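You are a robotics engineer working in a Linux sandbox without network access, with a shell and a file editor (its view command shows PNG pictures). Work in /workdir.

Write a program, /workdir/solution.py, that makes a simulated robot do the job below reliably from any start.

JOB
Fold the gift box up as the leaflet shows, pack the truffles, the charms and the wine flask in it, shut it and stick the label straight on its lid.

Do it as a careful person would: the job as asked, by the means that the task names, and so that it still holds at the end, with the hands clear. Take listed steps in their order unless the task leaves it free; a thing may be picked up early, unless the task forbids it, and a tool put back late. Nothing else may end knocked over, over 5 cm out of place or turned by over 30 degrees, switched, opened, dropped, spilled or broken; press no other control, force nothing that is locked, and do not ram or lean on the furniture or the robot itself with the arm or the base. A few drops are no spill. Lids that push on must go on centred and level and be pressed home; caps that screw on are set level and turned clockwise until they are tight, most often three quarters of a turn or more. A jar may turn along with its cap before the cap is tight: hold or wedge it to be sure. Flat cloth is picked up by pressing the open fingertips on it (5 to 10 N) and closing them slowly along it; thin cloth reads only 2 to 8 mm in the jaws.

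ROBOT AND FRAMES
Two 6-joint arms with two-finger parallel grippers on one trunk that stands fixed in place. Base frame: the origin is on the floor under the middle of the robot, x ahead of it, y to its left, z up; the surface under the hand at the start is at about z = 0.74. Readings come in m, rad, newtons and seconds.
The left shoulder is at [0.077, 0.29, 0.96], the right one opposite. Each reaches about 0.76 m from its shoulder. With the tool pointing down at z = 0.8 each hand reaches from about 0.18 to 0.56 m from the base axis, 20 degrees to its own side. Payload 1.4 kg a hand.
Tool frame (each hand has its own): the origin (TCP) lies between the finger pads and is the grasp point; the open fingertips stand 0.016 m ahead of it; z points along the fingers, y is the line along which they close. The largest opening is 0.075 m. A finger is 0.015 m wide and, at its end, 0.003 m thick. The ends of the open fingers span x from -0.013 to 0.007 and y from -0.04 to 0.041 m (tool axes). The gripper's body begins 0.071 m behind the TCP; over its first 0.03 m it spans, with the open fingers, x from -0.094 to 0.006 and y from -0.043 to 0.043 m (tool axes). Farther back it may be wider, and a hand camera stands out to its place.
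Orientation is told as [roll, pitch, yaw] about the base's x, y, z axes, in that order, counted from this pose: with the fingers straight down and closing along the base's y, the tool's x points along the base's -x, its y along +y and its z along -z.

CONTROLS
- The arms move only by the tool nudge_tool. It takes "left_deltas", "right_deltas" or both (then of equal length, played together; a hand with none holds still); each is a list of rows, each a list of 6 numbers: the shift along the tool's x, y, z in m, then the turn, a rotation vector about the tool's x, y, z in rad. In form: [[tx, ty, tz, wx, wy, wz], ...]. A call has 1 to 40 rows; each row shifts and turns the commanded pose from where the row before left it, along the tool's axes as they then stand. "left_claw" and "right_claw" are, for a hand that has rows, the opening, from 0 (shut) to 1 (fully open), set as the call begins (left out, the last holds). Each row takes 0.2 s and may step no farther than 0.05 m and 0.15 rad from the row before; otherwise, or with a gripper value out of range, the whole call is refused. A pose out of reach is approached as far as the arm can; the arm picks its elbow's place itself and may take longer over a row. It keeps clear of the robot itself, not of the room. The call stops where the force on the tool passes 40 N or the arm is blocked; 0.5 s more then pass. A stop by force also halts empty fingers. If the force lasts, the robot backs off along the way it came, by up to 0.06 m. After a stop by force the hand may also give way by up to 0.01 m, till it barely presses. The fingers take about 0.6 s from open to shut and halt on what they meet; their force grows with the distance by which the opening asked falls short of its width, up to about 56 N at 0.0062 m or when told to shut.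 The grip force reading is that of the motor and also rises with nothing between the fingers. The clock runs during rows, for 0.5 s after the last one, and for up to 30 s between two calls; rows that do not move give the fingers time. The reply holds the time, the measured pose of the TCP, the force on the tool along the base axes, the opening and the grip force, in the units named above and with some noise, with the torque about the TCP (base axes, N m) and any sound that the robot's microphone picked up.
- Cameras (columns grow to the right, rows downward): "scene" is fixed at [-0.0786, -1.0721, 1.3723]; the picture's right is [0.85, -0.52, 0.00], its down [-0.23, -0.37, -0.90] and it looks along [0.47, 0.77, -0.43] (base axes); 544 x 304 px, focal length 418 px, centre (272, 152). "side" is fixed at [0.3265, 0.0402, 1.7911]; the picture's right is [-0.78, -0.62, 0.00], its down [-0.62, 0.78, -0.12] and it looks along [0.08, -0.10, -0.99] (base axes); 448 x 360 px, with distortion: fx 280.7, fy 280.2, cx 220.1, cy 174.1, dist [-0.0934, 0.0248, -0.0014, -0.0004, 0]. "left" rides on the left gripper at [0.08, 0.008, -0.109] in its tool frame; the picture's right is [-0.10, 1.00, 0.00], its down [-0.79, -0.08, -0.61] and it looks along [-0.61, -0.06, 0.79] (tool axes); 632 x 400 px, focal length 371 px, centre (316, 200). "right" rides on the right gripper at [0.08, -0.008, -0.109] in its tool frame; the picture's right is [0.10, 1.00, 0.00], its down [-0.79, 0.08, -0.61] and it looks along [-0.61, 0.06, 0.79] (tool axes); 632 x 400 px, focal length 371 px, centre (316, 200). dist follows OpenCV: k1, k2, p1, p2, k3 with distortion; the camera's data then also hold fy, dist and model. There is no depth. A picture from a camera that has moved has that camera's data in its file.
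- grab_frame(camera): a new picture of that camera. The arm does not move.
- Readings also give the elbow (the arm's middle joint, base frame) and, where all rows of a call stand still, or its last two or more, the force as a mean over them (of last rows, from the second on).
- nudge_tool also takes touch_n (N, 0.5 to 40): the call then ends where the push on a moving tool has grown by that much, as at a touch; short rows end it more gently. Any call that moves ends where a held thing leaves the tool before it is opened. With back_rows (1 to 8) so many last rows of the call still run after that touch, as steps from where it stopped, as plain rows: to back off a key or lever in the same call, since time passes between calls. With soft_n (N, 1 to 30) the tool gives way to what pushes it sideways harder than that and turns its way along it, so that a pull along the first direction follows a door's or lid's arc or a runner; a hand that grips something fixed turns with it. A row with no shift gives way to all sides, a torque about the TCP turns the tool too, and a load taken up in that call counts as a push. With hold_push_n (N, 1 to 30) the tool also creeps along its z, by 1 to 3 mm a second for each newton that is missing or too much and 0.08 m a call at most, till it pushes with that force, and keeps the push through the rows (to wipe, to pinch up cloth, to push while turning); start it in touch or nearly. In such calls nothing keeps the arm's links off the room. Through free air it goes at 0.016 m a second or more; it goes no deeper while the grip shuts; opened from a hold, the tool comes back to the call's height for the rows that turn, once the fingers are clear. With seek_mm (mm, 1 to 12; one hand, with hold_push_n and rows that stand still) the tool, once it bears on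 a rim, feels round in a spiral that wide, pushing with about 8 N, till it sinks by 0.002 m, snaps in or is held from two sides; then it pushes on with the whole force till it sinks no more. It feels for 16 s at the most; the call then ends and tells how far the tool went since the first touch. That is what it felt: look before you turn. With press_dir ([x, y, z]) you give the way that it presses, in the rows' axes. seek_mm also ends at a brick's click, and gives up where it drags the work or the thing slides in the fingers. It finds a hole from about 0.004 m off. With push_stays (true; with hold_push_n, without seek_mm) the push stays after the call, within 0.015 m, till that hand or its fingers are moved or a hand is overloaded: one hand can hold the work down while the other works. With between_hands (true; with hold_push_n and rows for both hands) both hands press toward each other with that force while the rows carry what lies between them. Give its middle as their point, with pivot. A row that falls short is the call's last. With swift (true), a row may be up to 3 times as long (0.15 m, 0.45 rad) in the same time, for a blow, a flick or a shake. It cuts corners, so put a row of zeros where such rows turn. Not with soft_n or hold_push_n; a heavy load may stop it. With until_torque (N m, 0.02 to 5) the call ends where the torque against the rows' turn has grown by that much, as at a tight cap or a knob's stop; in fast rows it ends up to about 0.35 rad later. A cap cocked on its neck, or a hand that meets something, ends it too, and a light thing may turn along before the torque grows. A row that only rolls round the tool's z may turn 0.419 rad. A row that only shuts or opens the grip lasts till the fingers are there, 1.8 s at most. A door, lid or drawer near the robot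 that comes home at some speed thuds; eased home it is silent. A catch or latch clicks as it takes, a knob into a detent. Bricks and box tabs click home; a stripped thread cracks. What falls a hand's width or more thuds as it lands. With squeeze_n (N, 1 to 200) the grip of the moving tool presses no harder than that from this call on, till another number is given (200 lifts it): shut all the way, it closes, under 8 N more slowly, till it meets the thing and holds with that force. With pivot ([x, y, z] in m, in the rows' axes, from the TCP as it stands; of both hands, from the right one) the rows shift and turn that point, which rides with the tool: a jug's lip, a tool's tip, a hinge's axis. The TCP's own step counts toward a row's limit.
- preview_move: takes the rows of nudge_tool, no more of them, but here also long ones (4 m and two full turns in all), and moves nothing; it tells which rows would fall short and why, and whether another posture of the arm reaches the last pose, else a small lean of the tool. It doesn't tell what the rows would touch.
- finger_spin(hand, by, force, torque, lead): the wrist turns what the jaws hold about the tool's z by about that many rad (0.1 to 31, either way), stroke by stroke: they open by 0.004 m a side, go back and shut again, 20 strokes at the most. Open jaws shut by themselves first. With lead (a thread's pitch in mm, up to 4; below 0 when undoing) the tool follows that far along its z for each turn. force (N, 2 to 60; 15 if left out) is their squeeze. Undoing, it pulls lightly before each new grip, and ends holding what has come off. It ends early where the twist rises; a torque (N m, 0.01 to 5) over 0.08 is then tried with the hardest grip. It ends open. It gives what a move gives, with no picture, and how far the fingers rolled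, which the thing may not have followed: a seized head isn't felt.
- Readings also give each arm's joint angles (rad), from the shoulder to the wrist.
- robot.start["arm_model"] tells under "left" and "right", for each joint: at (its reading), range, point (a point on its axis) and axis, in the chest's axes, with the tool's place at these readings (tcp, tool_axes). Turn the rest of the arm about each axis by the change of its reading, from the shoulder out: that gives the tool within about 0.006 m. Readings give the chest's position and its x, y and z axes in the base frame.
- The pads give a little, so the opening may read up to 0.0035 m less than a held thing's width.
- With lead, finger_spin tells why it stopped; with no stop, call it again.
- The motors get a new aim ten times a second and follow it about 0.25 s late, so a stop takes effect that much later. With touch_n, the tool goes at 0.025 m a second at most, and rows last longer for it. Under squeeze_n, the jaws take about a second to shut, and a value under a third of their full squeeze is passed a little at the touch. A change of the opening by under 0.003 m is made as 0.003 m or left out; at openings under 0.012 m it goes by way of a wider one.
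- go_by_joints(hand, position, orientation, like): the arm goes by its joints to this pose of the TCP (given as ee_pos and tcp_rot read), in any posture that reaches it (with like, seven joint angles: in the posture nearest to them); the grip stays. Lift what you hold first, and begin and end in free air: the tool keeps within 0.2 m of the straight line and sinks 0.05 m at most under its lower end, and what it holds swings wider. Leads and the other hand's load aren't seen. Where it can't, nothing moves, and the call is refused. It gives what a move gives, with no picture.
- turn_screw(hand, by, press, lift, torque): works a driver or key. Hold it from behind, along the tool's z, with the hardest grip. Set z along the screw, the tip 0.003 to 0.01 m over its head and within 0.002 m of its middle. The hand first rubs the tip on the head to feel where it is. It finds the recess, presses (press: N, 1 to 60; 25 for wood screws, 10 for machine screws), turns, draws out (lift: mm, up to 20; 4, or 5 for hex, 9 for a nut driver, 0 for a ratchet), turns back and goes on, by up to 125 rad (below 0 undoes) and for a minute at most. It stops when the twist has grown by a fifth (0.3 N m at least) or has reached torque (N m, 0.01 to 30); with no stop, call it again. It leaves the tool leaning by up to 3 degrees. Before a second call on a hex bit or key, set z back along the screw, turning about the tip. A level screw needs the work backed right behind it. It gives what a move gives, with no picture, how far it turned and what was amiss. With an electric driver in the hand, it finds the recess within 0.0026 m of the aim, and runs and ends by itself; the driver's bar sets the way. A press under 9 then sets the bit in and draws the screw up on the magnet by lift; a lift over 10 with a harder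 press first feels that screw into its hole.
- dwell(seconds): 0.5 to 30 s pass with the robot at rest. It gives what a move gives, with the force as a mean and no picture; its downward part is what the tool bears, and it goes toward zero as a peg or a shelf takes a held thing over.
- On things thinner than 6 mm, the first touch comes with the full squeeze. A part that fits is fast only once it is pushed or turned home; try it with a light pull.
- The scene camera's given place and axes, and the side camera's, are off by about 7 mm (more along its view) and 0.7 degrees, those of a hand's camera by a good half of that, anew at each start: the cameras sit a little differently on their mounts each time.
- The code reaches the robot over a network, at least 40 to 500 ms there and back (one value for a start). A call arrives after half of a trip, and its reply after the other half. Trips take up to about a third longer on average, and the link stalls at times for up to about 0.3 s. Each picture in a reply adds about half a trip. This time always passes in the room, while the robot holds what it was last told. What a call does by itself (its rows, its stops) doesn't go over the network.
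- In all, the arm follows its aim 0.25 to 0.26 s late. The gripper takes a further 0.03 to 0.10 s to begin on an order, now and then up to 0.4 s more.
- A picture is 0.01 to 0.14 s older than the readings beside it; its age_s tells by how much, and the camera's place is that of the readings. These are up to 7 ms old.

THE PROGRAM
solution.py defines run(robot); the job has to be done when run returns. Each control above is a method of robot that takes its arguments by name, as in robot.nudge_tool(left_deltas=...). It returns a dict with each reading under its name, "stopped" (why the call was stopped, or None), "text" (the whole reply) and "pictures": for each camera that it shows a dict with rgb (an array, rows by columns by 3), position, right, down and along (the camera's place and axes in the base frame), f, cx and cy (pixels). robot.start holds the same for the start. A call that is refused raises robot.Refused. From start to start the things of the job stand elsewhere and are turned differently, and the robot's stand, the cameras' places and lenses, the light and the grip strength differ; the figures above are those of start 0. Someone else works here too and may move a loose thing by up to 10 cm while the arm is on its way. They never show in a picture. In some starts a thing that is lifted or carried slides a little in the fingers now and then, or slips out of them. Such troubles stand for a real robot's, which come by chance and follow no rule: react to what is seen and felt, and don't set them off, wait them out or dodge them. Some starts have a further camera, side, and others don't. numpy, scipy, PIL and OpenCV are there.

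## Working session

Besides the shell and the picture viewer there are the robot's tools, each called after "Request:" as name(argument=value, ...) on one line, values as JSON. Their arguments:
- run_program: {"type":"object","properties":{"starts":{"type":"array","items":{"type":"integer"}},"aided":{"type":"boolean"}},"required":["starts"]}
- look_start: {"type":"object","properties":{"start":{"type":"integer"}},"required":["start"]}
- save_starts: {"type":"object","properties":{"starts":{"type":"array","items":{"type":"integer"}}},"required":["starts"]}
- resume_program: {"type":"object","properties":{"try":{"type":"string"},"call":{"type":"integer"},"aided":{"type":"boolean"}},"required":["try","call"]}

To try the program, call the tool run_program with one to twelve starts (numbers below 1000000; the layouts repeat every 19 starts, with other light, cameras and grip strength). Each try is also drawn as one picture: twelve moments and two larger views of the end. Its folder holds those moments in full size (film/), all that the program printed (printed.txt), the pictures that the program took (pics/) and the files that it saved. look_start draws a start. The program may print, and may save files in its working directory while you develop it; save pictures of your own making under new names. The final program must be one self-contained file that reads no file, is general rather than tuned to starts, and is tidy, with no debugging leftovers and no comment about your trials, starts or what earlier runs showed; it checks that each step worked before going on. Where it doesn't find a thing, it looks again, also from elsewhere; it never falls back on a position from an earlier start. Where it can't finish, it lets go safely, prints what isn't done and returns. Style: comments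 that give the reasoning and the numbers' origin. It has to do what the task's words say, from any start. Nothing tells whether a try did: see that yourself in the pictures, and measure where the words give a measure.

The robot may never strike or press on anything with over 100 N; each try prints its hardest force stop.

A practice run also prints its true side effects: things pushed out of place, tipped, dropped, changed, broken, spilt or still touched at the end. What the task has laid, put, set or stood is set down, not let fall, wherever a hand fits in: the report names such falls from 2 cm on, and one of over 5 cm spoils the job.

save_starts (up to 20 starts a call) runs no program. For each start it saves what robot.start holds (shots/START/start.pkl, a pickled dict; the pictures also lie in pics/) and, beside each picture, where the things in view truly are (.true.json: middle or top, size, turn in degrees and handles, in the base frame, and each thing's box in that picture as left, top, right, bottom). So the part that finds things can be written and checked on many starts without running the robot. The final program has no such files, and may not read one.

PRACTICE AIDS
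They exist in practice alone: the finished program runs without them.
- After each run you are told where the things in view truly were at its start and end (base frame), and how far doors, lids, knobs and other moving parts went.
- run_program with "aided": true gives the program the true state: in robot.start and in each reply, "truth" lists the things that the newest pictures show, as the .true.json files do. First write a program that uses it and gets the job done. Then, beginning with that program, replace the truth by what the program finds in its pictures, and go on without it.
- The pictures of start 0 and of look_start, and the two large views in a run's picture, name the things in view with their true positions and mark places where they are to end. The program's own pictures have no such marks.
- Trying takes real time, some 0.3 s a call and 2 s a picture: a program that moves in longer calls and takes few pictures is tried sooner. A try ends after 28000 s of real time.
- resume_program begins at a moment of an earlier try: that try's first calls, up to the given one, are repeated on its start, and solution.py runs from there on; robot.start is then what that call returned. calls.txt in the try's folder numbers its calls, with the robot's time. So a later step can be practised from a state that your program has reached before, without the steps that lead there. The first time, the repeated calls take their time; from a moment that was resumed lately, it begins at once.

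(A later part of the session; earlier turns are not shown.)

Request:
run_program(starts=[275,270,273,232,289,292,294,286], aided=true)

```text
start 275: the program ran to its end; ended at 120 s after 59 calls; force stops 0; side effects: gift box front is still touched; picture: runs/161_start275/film.png
truly, at the start (base frame, m): gift box middle [0.432, -0.109, 0.741], turned -71.0 degrees; truffles middle [0.419, 0.245, 0.753], turned -94.0 degrees; gift box inside top [0.436, -0.108, 0.743], turned -71.0 degrees; charms middle [0.335, 0.251, 0.753], turned -94.0 degrees; wine flask middle [0.504, 0.239, 0.755], turned -4.0 degrees; label middle [0.365, -0.444, 0.815], turned -109.0 degrees; gift box left inner wall middle [0.364, 0.085, 0.741], turned to 0.0 degrees (shut 90.0, open 0.0); gift tray middle [0.419, 0.245, 0.746], turned -94.0 degrees; gift box left wall top middle [0.377, 0.049, 0.741], turned to 0.0 degrees (shut 90.0, open 0.0); gift box front wall middle [0.345, -0.139, 0.741], turned to 0.0 degrees (shut 90.0, open 0.0); gift box left front ear middle [0.309, -0.03, 0.741], turned to -0.0 degrees (shut 90.0, open 0.0); gift box left outer wall middle [0.39, 0.013, 0.741], turned to -0.0 degrees (shut 90.0, open 0.0); gift box left back ear middle [0.48, 0.029, 0.741], turned to 0.0 degrees (shut 90.0, open 0.0); gift box right front ear middle [0.384, -0.248, 0.741], turned to -0.0 degrees (shut 90.0, open 0.0); gift box right outer wall middle [0.475, -0.231, 0.741], turned to -0.0 degrees (shut 90.0, open 0.0); gift box left lid wing middle [0.568, 0.053, 0.741], turned to 0.0 degrees (shut 90.0, open 0.0)
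truly, at the end (base frame, m): gift box middle [0.436, -0.107, 0.742], turned -70.0 degrees; truffles middle [0.419, 0.245, 0.753], turned -94.0 degrees; gift box inside top [0.44, -0.106, 0.743], turned -70.0 degrees; charms middle [0.335, 0.251, 0.753], turned -94.0 degrees; wine flask middle [0.504, 0.239, 0.755], turned -4.0 degrees; label middle [0.365, -0.444, 0.815], turned -109.0 degrees; gift box right front ear middle [0.411, -0.239, 0.774], turned to 0.0 degrees (shut 90.0, open 0.0); gift box front wall middle [0.372, -0.13, 0.775], turned to 70.9 degrees (shut 90.0, open 0.0); gift box right outer wall middle [0.479, -0.229, 0.742], turned to 0.1 degrees (shut 90.0, open 0.0); gift box right wall top middle [0.493, -0.265, 0.742], turned to -0.1 degrees (shut 90.0, open 0.0); gift box left front ear middle [0.333, -0.022, 0.774], turned to 0.0 degrees (shut 90.0, open 0.0); gift box left wall top middle [0.379, 0.051, 0.742], turned to -0.0 degrees (shut 90.0, open 0.0); gift box left outer wall middle [0.392, 0.014, 0.742], turned to 0.1 degrees (shut 90.0, open 0.0); gift box right inner wall middle [0.505, -0.301, 0.742], turned to -0.0 degrees (shut 90.0, open 0.0); gift box left inner wall middle [0.366, 0.087, 0.742], turned to -0.1 degrees (shut 90.0, open 0.0); gift box right back ear middle [0.56, -0.185, 0.742], turned to 0.1 degrees (shut 90.0, open 0.0)
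truly, parts that move: gift box left inner wall turns from 90 (shut) to 0 (open) degrees: 0 at the start, -0.1 to 0 on the way, -0.1 at the end; gift box left wall top turns from 90 (shut) to 0 (open) degrees: 0 at the start, 0 to 0 on the way, -0 at the end; gift box front wall turns from 90 (shut) to 0 (open) degrees: 0 at the start, 0 to 70.9 on the way, 70.9 at the end; gift box left front ear turns from 90 (shut) to 0 (open) degrees: -0 at the start, -0 to -0 on the way, 0 at the end; gift box left outer wall turns from 90 (shut) to 0 (open) degrees: -0 at the start, -0 to 0.2 on the way, 0.1 at the end; gift box left back ear turns from 90 (shut) to 0 (open) degrees: 0 at the start, 0 to 0 on the way, 0 at the end; gift box right front ear turns from 90 (shut) to 0 (open) degrees: -0 at the start, -0 to -0 on the way, 0 at the end; gift box right outer wall turns from 90 (shut) to 0 (open) degrees: -0 at the start, -0 to 0.1 on the way, 0.1 at the end

start 270: the program ran to its end; ended at 136 s after 69 calls; force stops 0; side effects: gift box front is still touched; picture: runs/161_start270/film.png
truly, at the start (base frame, m): gift box middle [0.351, -0.128, 0.741], turned -65.0 degrees; truffles middle [0.426, 0.174, 0.753], turned -98.0 degrees; gift box inside top [0.355, -0.126, 0.743], turned -65.0 degrees; charms middle [0.342, 0.186, 0.753], turned -98.0 degrees; wine flask middle [0.51, 0.162, 0.755], turned -8.0 degrees; label middle [0.375, -0.527, 0.815], turned -105.0 degrees; gift box left inner wall middle [0.263, 0.059, 0.741], turned to 0.0 degrees (shut 90.0, open 0.0); gift box left wall top middle [0.28, 0.024, 0.741], turned to 0.0 degrees (shut 90.0, open 0.0); gift box left outer wall middle [0.296, -0.011, 0.741],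 turned to -0.0 degrees (shut 90.0, open 0.0); gift box right front ear middle [0.318, -0.271, 0.741], turned to -0.0 degrees (shut 90.0, open 0.0); gift box left back ear middle [0.384, 0.015, 0.741], turned to 0.0 degrees (shut 90.0, open 0.0); gift box left front ear middle [0.22, -0.062, 0.741], turned to -0.0 degrees (shut 90.0, open 0.0); gift box front wall middle [0.268, -0.167, 0.741], turned to 0.0 degrees (shut 90.0, open 0.0); gift box right outer wall middle [0.406, -0.245, 0.741], turned to -0.0 degrees (shut 90.0, open 0.0); gift box right wall top middle [0.422, -0.28, 0.741], turned to 0.0 degrees (shut 90.0, open 0.0); gift box right inner wall middle [0.439, -0.314, 0.741], turned to 0.0 degrees (shut 90.0, open 0.0)
truly, at the end (base frame, m): gift box middle [0.371, -0.128, 0.742], turned -63.0 degrees; truffles middle [0.427, 0.178, 0.753], turned -97.0 degrees; gift box inside top [0.374, -0.126, 0.744], turned -63.0 degrees; charms middle [0.342, 0.189, 0.753], turned -97.0 degrees; wine flask middle [0.511, 0.168, 0.755], turned -7.0 degrees; label middle [0.375, -0.527, 0.815], turned -105.0 degrees; gift box front wall middle [0.31, -0.159, 0.775], turned to 70.0 degrees (shut 90.0, open 0.0); gift box right front ear middle [0.362, -0.261, 0.776], turned to 0.2 degrees (shut 90.0, open 0.0); gift box right outer wall middle [0.429, -0.243, 0.744], turned to 0.1 degrees (shut 90.0, open 0.0); gift box left front ear middle [0.258, -0.056, 0.773], turned to 0.0 degrees (shut 90.0, open 0.0); gift box right wall top middle [0.447, -0.277, 0.744], turned to -0.0 degrees (shut 90.0, open 0.0); gift box left wall top middle [0.295, 0.022, 0.742], turned to -0.0 degrees (shut 90.0, open 0.0); gift box left outer wall middle [0.312, -0.013, 0.742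], turned to 0.6 degrees (shut 90.0, open 0.0); gift box left inner wall middle [0.277, 0.056, 0.742], turned to -0.0 degrees (shut 90.0, open 0.0); gift box right inner wall middle [0.464, -0.312, 0.744], turned to -0.0 degrees (shut 90.0, open 0.0); gift box right back ear middle [0.504, -0.189, 0.744], turned to 0.2 degrees (shut 90.0, open 0.0)
truly, parts that move: gift box left inner wall turns from 90 (shut) to 0 (open) degrees: 0 at the start, 0 to 0 on the way, -0 at the end; gift box left wall top turns from 90 (shut) to 0 (open) degrees: 0 at the start, 0 to 0 on the way, -0 at the end; gift box left outer wall turns from 90 (shut) to 0 (open) degrees: -0 at the start, -0 to 0.6 on the way, 0.6 at the end; gift box right front ear turns from 90 (shut) to 0 (open) degrees: -0 at the start, -0 to 0.2 on the way, 0.2 at the end; gift box left back ear turns from 90 (shut) to 0 (open) degrees: 0 at the start, 0 to 0.5 on the way, 0.5 at the end; gift box left front ear turns from 90 (shut) to 0 (open) degrees: -0 at the start, -0 to -0 on the way, 0 at the end; gift box front wall turns from 90 (shut) to 0 (open) degrees: 0 at the start, 0 to 70 on the way, 70 at the end; gift box right outer wall turns from 90 (shut) to 0 (open) degrees: -0 at the start, -0 to 0.1 on the way, 0.1 at the end

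start 273: the program ran to its end; ended at 125 s after 58 calls; force stops 0; side effects: gift box front is still touched; picture: runs/161_start273/film.png
truly, at the start (base frame, m): gift box middle [0.383, 0.024, 0.741], turned -70.0 degrees; truffles middle [0.388, 0.352, 0.753], turned 74.0 degrees; gift box inside top [0.387, 0.026, 0.743], turned -70.0 degrees; charms middle [0.47, 0.328, 0.753], turned 74.0 degrees; wine flask middle [0.307, 0.376, 0.755], turned 164.0 degrees; label middle [0.395, -0.358, 0.815], turned -105.0 degrees; label feeder middle [0.437, -0.369, 0.777], turned -105.0 degrees; gift box left inner wall middle [0.313, 0.218, 0.741], turned to 0.0 degrees (shut 90.0, open 0.0); gift box left wall top middle [0.326, 0.182, 0.741], turned to 0.0 degrees (shut 90.0, open 0.0); gift box left outer wall middle [0.339, 0.146, 0.741], turned to -0.0 degrees (shut 90.0, open 0.0); gift tray middle [0.388, 0.352, 0.746], turned 74.0 degrees; gift box left back ear middle [0.429, 0.164, 0.741], turned to 0.0 degrees (shut 90.0, open 0.0); gift box left front ear middle [0.259, 0.101, 0.741], turned to -0.0 degrees (shut 90.0, open 0.0); gift box left lid wing middle [0.517, 0.189, 0.741], turned to 0.0 degrees (shut 90.0, open 0.0); gift box right inner wall middle [0.454, -0.169, 0.741], turned to 0.0 degrees (shut 90.0, open 0.0); gift box right front ear middle [0.338, -0.115, 0.741], turned to -0.0 degrees (shut 90.0, open 0.0)
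truly, at the end (base frame, m): gift box middle [0.384, 0.024, 0.742], turned -69.0 degrees; truffles middle [0.388, 0.352, 0.753], turned 74.0 degrees; gift box inside top [0.388, 0.026, 0.743], turned -69.0 degrees; charms middle [0.47, 0.328, 0.753], turned 74.0 degrees; wine flask middle [0.307, 0.376, 0.755], turned 164.0 degrees; label middle [0.395, -0.358, 0.815], turned -105.0 degrees; gift box right front ear middle [0.361, -0.107, 0.774], turned to 0.0 degrees (shut 90.0, open 0.0); gift box front wall middle [0.32, 0.001, 0.775], turned to 70.7 degrees (shut 90.0, open 0.0); gift box right outer wall middle [0.429, -0.096, 0.742], turned to 0.1 degrees (shut 90.0, open 0.0); gift box right wall top middle [0.443, -0.133, 0.742], turned to -0.0 degrees (shut 90.0, open 0.0); gift box left front ear middle [0.28, 0.108, 0.774], turned to 0.0 degrees (shut 90.0, open 0.0); gift box right inner wall middle [0.456, -0.169, 0.742], turned to -0.0 degrees (shut 90.0, open 0.0); gift box left wall top middle [0.325, 0.182, 0.742], turned to -0.0 degrees (shut 90.0, open 0.0); gift box left outer wall middle [0.339, 0.145, 0.742], turned to 0.1 degrees (shut 90.0, open 0.0); gift box left inner wall middle [0.312, 0.217, 0.742], turned to -0.0 degrees (shut 90.0, open 0.0); gift box right back ear middle [0.509, -0.052, 0.742], turned to 0.0 degrees (shut 90.0, open 0.0)
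truly, parts that move: gift box left inner wall turns from 90 (shut) to 0 (open) degrees: 0 at the start, 0 to 0 on the way, -0 at the end; gift box left wall top turns from 90 (shut) to 0 (open) degrees: 0 at the start, 0 to 0 on the way, -0 at the end; gift box left outer wall turns from 90 (shut) to 0 (open) degrees: -0 at the start, -0 to 0.1 on the way, 0.1 at the end; gift box left back ear turns from 90 (shut) to 0 (open) degrees: 0 at the start, 0 to 0.1 on the way, 0.1 at the end; gift box left front ear turns from 90 (shut) to 0 (open) degrees: -0 at the start, -0 to -0 on the way, 0 at the end; gift box left lid wing turns from 90 (shut) to 0 (open) degrees: 0 at the start, 0 to 0 on the way, 0 at the end; gift box right inner wall turns from 90 (shut) to 0 (open) degrees: 0 at the start, 0 to 0 on the way, -0 at the end; gift box right front ear turns from 90 (shut) to 0 (open) degrees: -0 at the start, -0 to -0 on the way, 0 at the end

start 232: the program ran to its end; ended at 129 s after 68 calls; force stops 0; side effects: gift box front is still touched; picture: runs/161_start232/film.png
truly, at the start (base frame, m): gift box middle [0.351, -0.128, 0.741], turned -65.0 degrees; truffles middle [0.426, 0.174, 0.753], turned -98.0 degrees; gift box inside top [0.355, -0.126, 0.743], turned -65.0 degrees; charms middle [0.342, 0.186, 0.753], turned -98.0 degrees; wine flask middle [0.51, 0.162, 0.755], turned -8.0 degrees; label middle [0.375, -0.527, 0.815], turned -105.0 degrees; gift box front wall middle [0.268, -0.167, 0.741], turned to 0.0 degrees (shut 90.0, open 0.0); gift box left inner wall middle [0.263, 0.059, 0.741], turned to 0.0 degrees (shut 90.0, open 0.0); gift box left wall top middle [0.28, 0.024, 0.741], turned to 0.0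 degrees (shut 90.0, open 0.0); gift box right front ear middle [0.318, -0.271, 0.741], turned to -0.0 degrees (shut 90.0, open 0.0); gift box left back ear middle [0.384, 0.015, 0.741], turned to 0.0 degrees (shut 90.0, open 0.0); gift box left outer wall middle [0.296, -0.011, 0.741], turned to -0.0 degrees (shut 90.0, open 0.0); gift box left front ear middle [0.22, -0.062, 0.741], turned to -0.0 degrees (shut 90.0, open 0.0); gift tray middle [0.426, 0.174, 0.746], turned -98.0 degrees; gift box right outer wall middle [0.406, -0.245, 0.741], turned to -0.0 degrees (shut 90.0, open 0.0); gift box left lid wing middle [0.47, 0.048, 0.741], turned to 0.0 degrees (shut 90.0, open 0.0)
truly, at the end (base frame, m): gift box middle [0.367, -0.128, 0.741], turned -63.0 degrees; truffles middle [0.427, 0.178, 0.753], turned -97.0 degrees; gift box inside top [0.37, -0.127, 0.743], turned -63.0 degrees; charms middle [0.343, 0.188, 0.753], turned -97.0 degrees; wine flask middle [0.511, 0.167, 0.755], turned -7.0 degrees; label middle [0.375, -0.527, 0.815], turned -105.0 degrees; gift box right front ear middle [0.359, -0.262, 0.774], turned to 0.0 degrees (shut 90.0, open 0.0); gift box front wall middle [0.306, -0.159, 0.775], turned to 71.2 degrees (shut 90.0, open 0.0); gift box right outer wall middle [0.425, -0.243, 0.742], turned to 0.1 degrees (shut 90.0, open 0.0); gift box right wall top middle [0.443, -0.278, 0.742], turned to 0.0 degrees (shut 90.0, open 0.0); gift box left front ear middle [0.254, -0.056, 0.774], turned to 0.0 degrees (shut 90.0, open 0.0); gift box right inner wall middle [0.46, -0.312, 0.742], turned to -0.0 degrees (shut 90.0, open 0.0); gift box left wall top middle [0.29, 0.021, 0.742], turned to -0.0 degrees (shut 90.0, open 0.0); gift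 box left outer wall middle [0.308, -0.013, 0.742], turned to 0.1 degrees (shut 90.0, open 0.0); gift box left inner wall middle [0.273, 0.055, 0.742], turned to -0.0 degrees (shut 90.0, open 0.0); gift box right back ear middle [0.499, -0.19, 0.742], turned to 0.1 degrees (shut 90.0, open 0.0)
truly, parts that move: gift box front wall turns from 90 (shut) to 0 (open) degrees: 0 at the start, 0 to 71.3 on the way, 71.2 at the end; gift box left inner wall turns from 90 (shut) to 0 (open) degrees: 0 at the start, 0 to 0 on the way, -0 at the end; gift box left wall top turns from 90 (shut) to 0 (open) degrees: 0 at the start, 0 to 0 on the way, -0 at the end; gift box right front ear turns from 90 (shut) to 0 (open) degrees: -0 at the start, -0 to -0 on the way, 0 at the end; gift box left back ear turns from 90 (shut) to 0 (open) degrees: 0 at the start, 0 to 0.1 on the way, 0.1 at the end; gift box left outer wall turns from 90 (shut) to 0 (open) degrees: -0 at the start, -0 to 0.3 on the way, 0.1 at the end; gift box left front ear turns from 90 (shut) to 0 (open) degrees: -0 at the start, -0 to -0 on the way, 0 at the end; gift box right outer wall turns from 90 (shut) to 0 (open) degrees: -0 at the start, -0 to 0.1 on the way, 0.1 at the end

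start 289: the program ran to its end; ended at 141 s after 68 calls; force stops 0; side effects: gift box front is still touched; picture: runs/161_start289/film.png
truly, at the start (base frame, m): gift box middle [0.351, -0.128, 0.741], turned -65.0 degrees; truffles middle [0.426, 0.174, 0.753], turned -98.0 degrees; gift box inside top [0.355, -0.126, 0.743], turned -65.0 degrees; charms middle [0.342, 0.186, 0.753], turned -98.0 degrees; wine flask middle [0.51, 0.162, 0.755], turned -8.0 degrees; label middle [0.375, -0.527, 0.815], turned -105.0 degrees; gift box left inner wall middle [0.263, 0.059, 0.741], turned to 0.0 degrees (shut 90.0, open 0.0); gift box left wall top middle [0.28, 0.024, 0.741], turned to 0.0 degrees (shut 90.0, open 0.0); gift box left outer wall middle [0.296, -0.011, 0.741], turned to -0.0 degrees (shut 90.0, open 0.0); gift box left back ear middle [0.384, 0.015, 0.741], turned to 0.0 degrees (shut 90.0, open 0.0); gift box left front ear middle [0.22, -0.062, 0.741], turned to -0.0 degrees (shut 90.0, open 0.0); gift box right front ear middle [0.318, -0.271, 0.741], turned to -0.0 degrees (shut 90.0, open 0.0); gift box front wall middle [0.268, -0.167, 0.741], turned to 0.0 degrees (shut 90.0, open 0.0); gift box right outer wall middle [0.406, -0.245, 0.741], turned to -0.0 degrees (shut 90.0, open 0.0); gift box left lid wing middle [0.47, 0.048, 0.741], turned to 0.0 degrees (shut 90.0, open 0.0); gift tray middle [0.426, 0.174, 0.746], turned -98.0 degrees
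truly, at the end (base frame, m): gift box middle [0.365, -0.126, 0.742], turned -64.0 degrees; truffles middle [0.427, 0.179, 0.753], turned -97.0 degrees; gift box inside top [0.369, -0.124, 0.743], turned -64.0 degrees; charms middle [0.342, 0.189, 0.753], turned -97.0 degrees; wine flask middle [0.511, 0.168, 0.755], turned -7.0 degrees; label middle [0.375, -0.527, 0.815], turned -105.0 degrees; gift box right front ear middle [0.356, -0.259, 0.775], turned to 0.0 degrees (shut 90.0, open 0.0); gift box front wall middle [0.305, -0.156, 0.775], turned to 71.1 degrees (shut 90.0, open 0.0); gift box right outer wall middle [0.423, -0.241, 0.742], turned to 0.2 degrees (shut 90.0, open 0.0); gift box right wall top middle [0.44, -0.276, 0.742], turned to -0.0 degrees (shut 90.0, open 0.0); gift box left front ear middle [0.254, -0.052, 0.774], turned to 0.0 degrees (shut 90.0, open 0.0); gift box right inner wall middle [0.457, -0.31, 0.742], turned to -0.0 degrees (shut 90.0, open 0.0); gift box left wall top middle [0.291, 0.025, 0.742], turned to -0.0 degrees (shut 90.0, open 0.0); gift box left outer wall middle [0.308, -0.01, 0.742], turned to 0.1 degrees (shut 90.0, open 0.0); gift box left inner wall middle [0.274, 0.059, 0.742], turned to -0.0 degrees (shut 90.0, open 0.0); gift box right back ear middle [0.498, -0.189, 0.742], turned to 0.1 degrees (shut 90.0, open 0.0)
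truly, parts that move: gift box left inner wall turns from 90 (shut) to 0 (open) degrees: 0 at the start, 0 to 0 on the way, -0 at the end; gift box left wall top turns from 90 (shut) to 0 (open) degrees: 0 at the start, 0 to 0 on the way, -0 at the end; gift box left outer wall turns from 90 (shut) to 0 (open) degrees: -0 at the start, -0 to 0.3 on the way, 0.1 at the end; gift box left back ear turns from 90 (shut) to 0 (open) degrees: 0 at the start, 0 to 0.1 on the way, 0.1 at the end; gift box left front ear turns from 90 (shut) to 0 (open) degrees: -0 at the start, -0 to -0 on the way, 0 at the end; gift box right front ear turns from 90 (shut) to 0 (open) degrees: -0 at the start, -0 to -0 on the way, 0 at the end; gift box front wall turns from 90 (shut) to 0 (open) degrees: 0 at the start, 0 to 71.1 on the way, 71.1 at the end; gift box right outer wall turns from 90 (shut) to 0 (open) degrees: -0 at the start, -0 to 0.2 on the way, 0.2 at the end

start 292: the program ran to its end; ended at 113 s after 58 calls; force stops 0; side effects: gift box front is still touched; picture: runs/161_start292/film.png
truly, at the start (base frame, m): gift box middle [0.383, 0.024, 0.741], turned -70.0 degrees; truffles middle [0.388, 0.352, 0.753], turned 74.0 degrees; gift box inside top [0.387, 0.026, 0.743], turned -70.0 degrees; charms middle [0.47, 0.328, 0.753], turned 74.0 degrees; wine flask middle [0.307, 0.376, 0.755], turned 164.0 degrees; label middle [0.395, -0.358, 0.815], turned -105.0 degrees; gift box left inner wall middle [0.313, 0.218, 0.741], turned to 0.0 degrees (shut 90.0, open 0.0); gift box left wall top middle [0.326, 0.182, 0.741], turned to 0.0 degrees (shut 90.0, open 0.0); gift box left outer wall middle [0.339, 0.146, 0.741], turned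 to -0.0 degrees (shut 90.0, open 0.0); gift box left back ear middle [0.429, 0.164, 0.741], turned to 0.0 degrees (shut 90.0, open 0.0); gift tray middle [0.388, 0.352, 0.746], turned 74.0 degrees; gift box left front ear middle [0.259, 0.101, 0.741], turned to -0.0 degrees (shut 90.0, open 0.0); gift box front wall middle [0.297, -0.007, 0.741], turned to 0.0 degrees (shut 90.0, open 0.0); gift box right front ear middle [0.338, -0.115, 0.741], turned to -0.0 degrees (shut 90.0, open 0.0); gift box left lid wing middle [0.517, 0.189, 0.741], turned to 0.0 degrees (shut 90.0, open 0.0); gift box right outer wall middle [0.428, -0.097, 0.741], turned to -0.0 degrees (shut 90.0, open 0.0)
truly, at the end (base frame, m): gift box middle [0.388, 0.026, 0.743], turned -70.0 degrees; truffles middle [0.388, 0.352, 0.753], turned 74.0 degrees; gift box inside top [0.392, 0.027, 0.744], turned -70.0 degrees; charms middle [0.47, 0.328, 0.753], turned 74.0 degrees; wine flask middle [0.307, 0.376, 0.755], turned 164.0 degrees; label middle [0.395, -0.358, 0.815], turned -105.0 degrees; gift box right front ear middle [0.364, -0.105, 0.777], turned to 0.0 degrees (shut 90.0, open 0.0); gift box front wall middle [0.325, 0.003, 0.778], turned to 69.2 degrees (shut 90.0, open 0.0); gift box right outer wall middle [0.433, -0.095, 0.743], turned to 0.1 degrees (shut 90.0, open 0.0); gift box right wall top middle [0.446, -0.132, 0.743], turned to -0.1 degrees (shut 90.0, open 0.0); gift box left front ear middle [0.285, 0.111, 0.777], turned to 0.0 degrees (shut 90.0, open 0.0); gift box right inner wall middle [0.459, -0.167, 0.743], turned to -0.0 degrees (shut 90.0, open 0.0); gift box left wall top middle [0.331, 0.184, 0.743], turned to 0.0 degrees (shut 90.0, open 0.0); gift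 box left outer wall middle [0.344, 0.147, 0.743], turned to 0.1 degrees (shut 90.0, open 0.0); gift box left inner wall middle [0.318, 0.22, 0.743], turned to -0.0 degrees (shut 90.0, open 0.0); gift box right back ear middle [0.513, -0.051, 0.742], turned to 0.1 degrees (shut 90.0, open 0.0)
truly, parts that move: gift box left inner wall turns from 90 (shut) to 0 (open) degrees: 0 at the start, 0 to 0 on the way, -0 at the end; gift box left wall top turns from 90 (shut) to 0 (open) degrees: 0 at the start, 0 to 0 on the way, 0 at the end; gift box left outer wall turns from 90 (shut) to 0 (open) degrees: -0 at the start, -0 to 0.1 on the way, 0.1 at the end; gift box left back ear turns from 90 (shut) to 0 (open) degrees: 0 at the start, 0 to 0.1 on the way, 0.1 at the end; gift box left front ear turns from 90 (shut) to 0 (open) degrees: -0 at the start, -0 to -0 on the way, 0 at the end; gift box front wall turns from 90 (shut) to 0 (open) degrees: 0 at the start, 0 to 71.2 on the way, 69.2 at the end; gift box right front ear turns from 90 (shut) to 0 (open) degrees: -0 at the start, -0 to -0 on the way, 0 at the end; gift box left lid wing turns from 90 (shut) to 0 (open) degrees: 0 at the start, 0 to 0 on the way, 0 at the end

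start 294: the program ran to its end; ended at 132 s after 59 calls; force stops 0; side effects: gift box front is still touched; picture: runs/161_start294/film.png
truly, at the start (base frame, m): gift box middle [0.432, -0.109, 0.741], turned -71.0 degrees; truffles middle [0.419, 0.245, 0.753], turned -94.0 degrees; gift box inside top [0.436, -0.108, 0.743], turned -71.0 degrees; charms middle [0.335, 0.251, 0.753], turned -94.0 degrees; wine flask middle [0.504, 0.239, 0.755], turned -4.0 degrees; label middle [0.365, -0.444, 0.815], turned -109.0 degrees; gift box left inner wall middle [0.364, 0.085, 0.741], turned to 0.0 degrees (shut 90.0, open 0.0); gift box left wall top middle [0.377, 0.049, 0.741], turned to 0.0 degrees (shut 90.0, open 0.0); gift box left outer wall middle [0.39, 0.013, 0.741], turned to -0.0 degrees (shut 90.0, open 0.0); gift tray middle [0.419, 0.245, 0.746], turned -94.0 degrees; gift box left front ear middle [0.309, -0.03, 0.741], turned to -0.0 degrees (shut 90.0, open 0.0); gift box front wall middle [0.345, -0.139, 0.741], turned to 0.0 degrees (shut 90.0, open 0.0); gift box left back ear middle [0.48, 0.029, 0.741], turned to 0.0 degrees (shut 90.0, open 0.0); gift box right front ear middle [0.384, -0.248, 0.741], turned to -0.0 degrees (shut 90.0, open 0.0); gift box right outer wall middle [0.475, -0.231, 0.741], turned to -0.0 degrees (shut 90.0, open 0.0); gift box left lid wing middle [0.568, 0.053, 0.741], turned to 0.0 degrees (shut 90.0, open 0.0)
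truly, at the end (base frame, m): gift box middle [0.436, -0.108, 0.742], turned -70.0 degrees; truffles middle [0.419, 0.245, 0.753], turned -94.0 degrees; gift box inside top [0.44, -0.106, 0.743], turned -70.0 degrees; charms middle [0.335, 0.251, 0.753], turned -94.0 degrees; wine flask middle [0.504, 0.239, 0.755], turned -4.0 degrees; label middle [0.365, -0.444, 0.815], turned -109.0 degrees; gift box right front ear middle [0.412, -0.239, 0.774], turned to 0.0 degrees (shut 90.0, open 0.0); gift box front wall middle [0.372, -0.131, 0.775], turned to 70.1 degrees (shut 90.0, open 0.0); gift box right outer wall middle [0.481, -0.229, 0.742], turned to 0.1 degrees (shut 90.0, open 0.0); gift box right wall top middle [0.494, -0.265, 0.742], turned to -0.1 degrees (shut 90.0, open 0.0); gift box left front ear middle [0.333, -0.023, 0.774], turned to 0.0 degrees (shut 90.0, open 0.0); gift box left wall top middle [0.379, 0.05, 0.742], turned to -0.0 degrees (shut 90.0, open 0.0); gift box left outer wall middle [0.392, 0.013, 0.742], turned to 0.2 degrees (shut 90.0, open 0.0); gift box right inner wall middle [0.507, -0.301, 0.742], turned to -0.1 degrees (shut 90.0, open 0.0); gift box left inner wall middle [0.366, 0.086, 0.742], turned to -0.1 degrees (shut 90.0, open 0.0); gift box right back ear middle [0.561, -0.185, 0.742], turned to 0.1 degrees (shut 90.0, open 0.0)
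truly, parts that move: gift box left inner wall turns from 90 (shut) to 0 (open) degrees: 0 at the start, -0.1 to 0 on the way, -0.1 at the end; gift box left wall top turns from 90 (shut) to 0 (open) degrees: 0 at the start, 0 to 0 on the way, -0 at the end; gift box left outer wall turns from 90 (shut) to 0 (open) degrees: -0 at the start, -0 to 0.7 on the way, 0.2 at the end; gift box left front ear turns from 90 (shut) to 0 (open) degrees: -0 at the start, -0 to -0 on the way, 0 at the end; gift box front wall turns from 90 (shut) to 0 (open) degrees: 0 at the start, 0 to 70.1 on the way, 70.1 at the end; gift box left back ear turns from 90 (shut) to 0 (open) degrees: 0 at the start, 0 to 0 on the way, 0 at the end; gift box right front ear turns from 90 (shut) to 0 (open) degrees: -0 at the start, -0 to -0 on the way, 0 at the end; gift box right outer wall turns from 90 (shut) to 0 (open) degrees: -0 at the start, -0 to 0.2 on the way, 0.1 at the end

start 286: the program ran to its end; ended at 141 s after 69 calls; force stops 0; side effects: gift box front is still touched; picture: runs/161_start286/film.png
truly, at the start (base frame, m): gift box middle [0.325, -0.035, 0.741], turned -121.0 degrees; truffles middle [0.369, 0.286, 0.753], turned -81.0 degrees; gift box inside top [0.328, -0.038, 0.743], turned -121.0 degrees; charms middle [0.285, 0.274, 0.753], turned -81.0 degrees; wine flask middle [0.453, 0.299, 0.755], turned 9.0 degrees; label middle [0.338, -0.446, 0.815], turned -64.0 degrees; gift box back wall middle [0.403, -0.083, 0.741], turned to -0.0 degrees (shut 90.0, open 0.0); gift box right outer wall middle [0.258, -0.146, 0.741], turned to -0.0 degrees (shut 90.0, open 0.0); gift box left front ear middle [0.306, 0.11, 0.741],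 turned to -0.0 degrees (shut 90.0, open 0.0); gift box right back ear middle [0.343, -0.181, 0.741], turned to 0.0 degrees (shut 90.0, open 0.0); gift box left inner wall middle [0.431, 0.141, 0.741], turned to 0.0 degrees (shut 90.0, open 0.0); gift box left wall top middle [0.411, 0.108, 0.741], turned to 0.0 degrees (shut 90.0, open 0.0); gift tray middle [0.369, 0.286, 0.746], turned -81.0 degrees; gift box left outer wall middle [0.391, 0.075, 0.741], turned to -0.0 degrees (shut 90.0, open 0.0); gift box right wall top middle [0.238, -0.179, 0.741], turned to 0.0 degrees (shut 90.0, open 0.0); gift box front wall middle [0.246, 0.012, 0.741], turned to 0.0 degrees (shut 90.0, open 0.0)
truly, at the end (base frame, m): gift box middle [0.373, -0.05, 0.742], turned -121.0 degrees; truffles middle [0.369, 0.286, 0.753], turned -81.0 degrees; gift box inside top [0.376, -0.052, 0.744], turned -121.0 degrees; charms middle [0.285, 0.274, 0.753], turned -81.0 degrees; wine flask middle [0.453, 0.299, 0.755], turned 9.0 degrees; label middle [0.338, -0.446, 0.815], turned -64.0 degrees; gift box left front ear middle [0.376, 0.083, 0.776], turned to 0.1 degrees (shut 90.0, open 0.0); gift box front wall middle [0.315, -0.015, 0.777], turned to 70.5 degrees (shut 90.0, open 0.0); gift box left outer wall middle [0.44, 0.06, 0.743], turned to 0.1 degrees (shut 90.0, open 0.0); gift box left wall top middle [0.461, 0.093, 0.743], turned to 0.1 degrees (shut 90.0, open 0.0); gift box right front ear middle [0.255, -0.113, 0.776], turned to 0.0 degrees (shut 90.0, open 0.0); gift box left inner wall middle [0.481, 0.126, 0.743], turned to 0.1 degrees (shut 90.0, open 0.0); gift box right wall top middle [0.285, -0.193, 0.743], turned to 0.0 degrees (shut 90.0, open 0.0); gift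 box right outer wall middle [0.306, -0.16, 0.743], turned to 0.3 degrees (shut 90.0, open 0.0); gift box right inner wall middle [0.265, -0.226, 0.743], turned to -0.0 degrees (shut 90.0, open 0.0); gift box left back ear middle [0.51, 0.001, 0.742], turned to 0.2 degrees (shut 90.0, open 0.0)
truly, parts that move: gift box back wall turns from 90 (shut) to 0 (open) degrees: -0 at the start, -0 to 0.9 on the way, 0.9 at the end; gift box right outer wall turns from 90 (shut) to 0 (open) degrees: -0 at the start, -0 to 0.6 on the way, 0.3 at the end; gift box left front ear turns from 90 (shut) to 0 (open) degrees: -0 at the start, -0 to 0.1 on the way, 0.1 at the end; gift box right back ear turns from 90 (shut) to 0 (open) degrees: 0 at the start, 0 to 0.7 on the way, 0.7 at the end; gift box left inner wall turns from 90 (shut) to 0 (open) degrees: 0 at the start, 0 to 0.1 on the way, 0.1 at the end; gift box left wall top turns from 90 (shut) to 0 (open) degrees: 0 at the start, 0 to 0.3 on the way, 0.1 at the end; gift box left outer wall turns from 90 (shut) to 0 (open) degrees: -0 at the start, -0 to 0.3 on the way, 0.1 at the end; gift box right wall top turns from 90 (shut) to 0 (open) degrees: 0 at the start, 0 to 0.1 on the way, 0 at the end
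```

```bash
cd /workdir && cat tools/final.sh && tools/final.sh && wc solution.py && awk 'length>104' solution.py | head
```

```text
#!/bin/sh
cd /workdir; cat src/[a-w]_*.py > solution.py; python3 -m py_compile solution.py
  2298  14615 115862 solution.py
```

```bash
cd /workdir && cp solution.py old/final_v2.py && grep -n "truth\|dbg\|open(" solution.py | head
```

```text
(no output)
```

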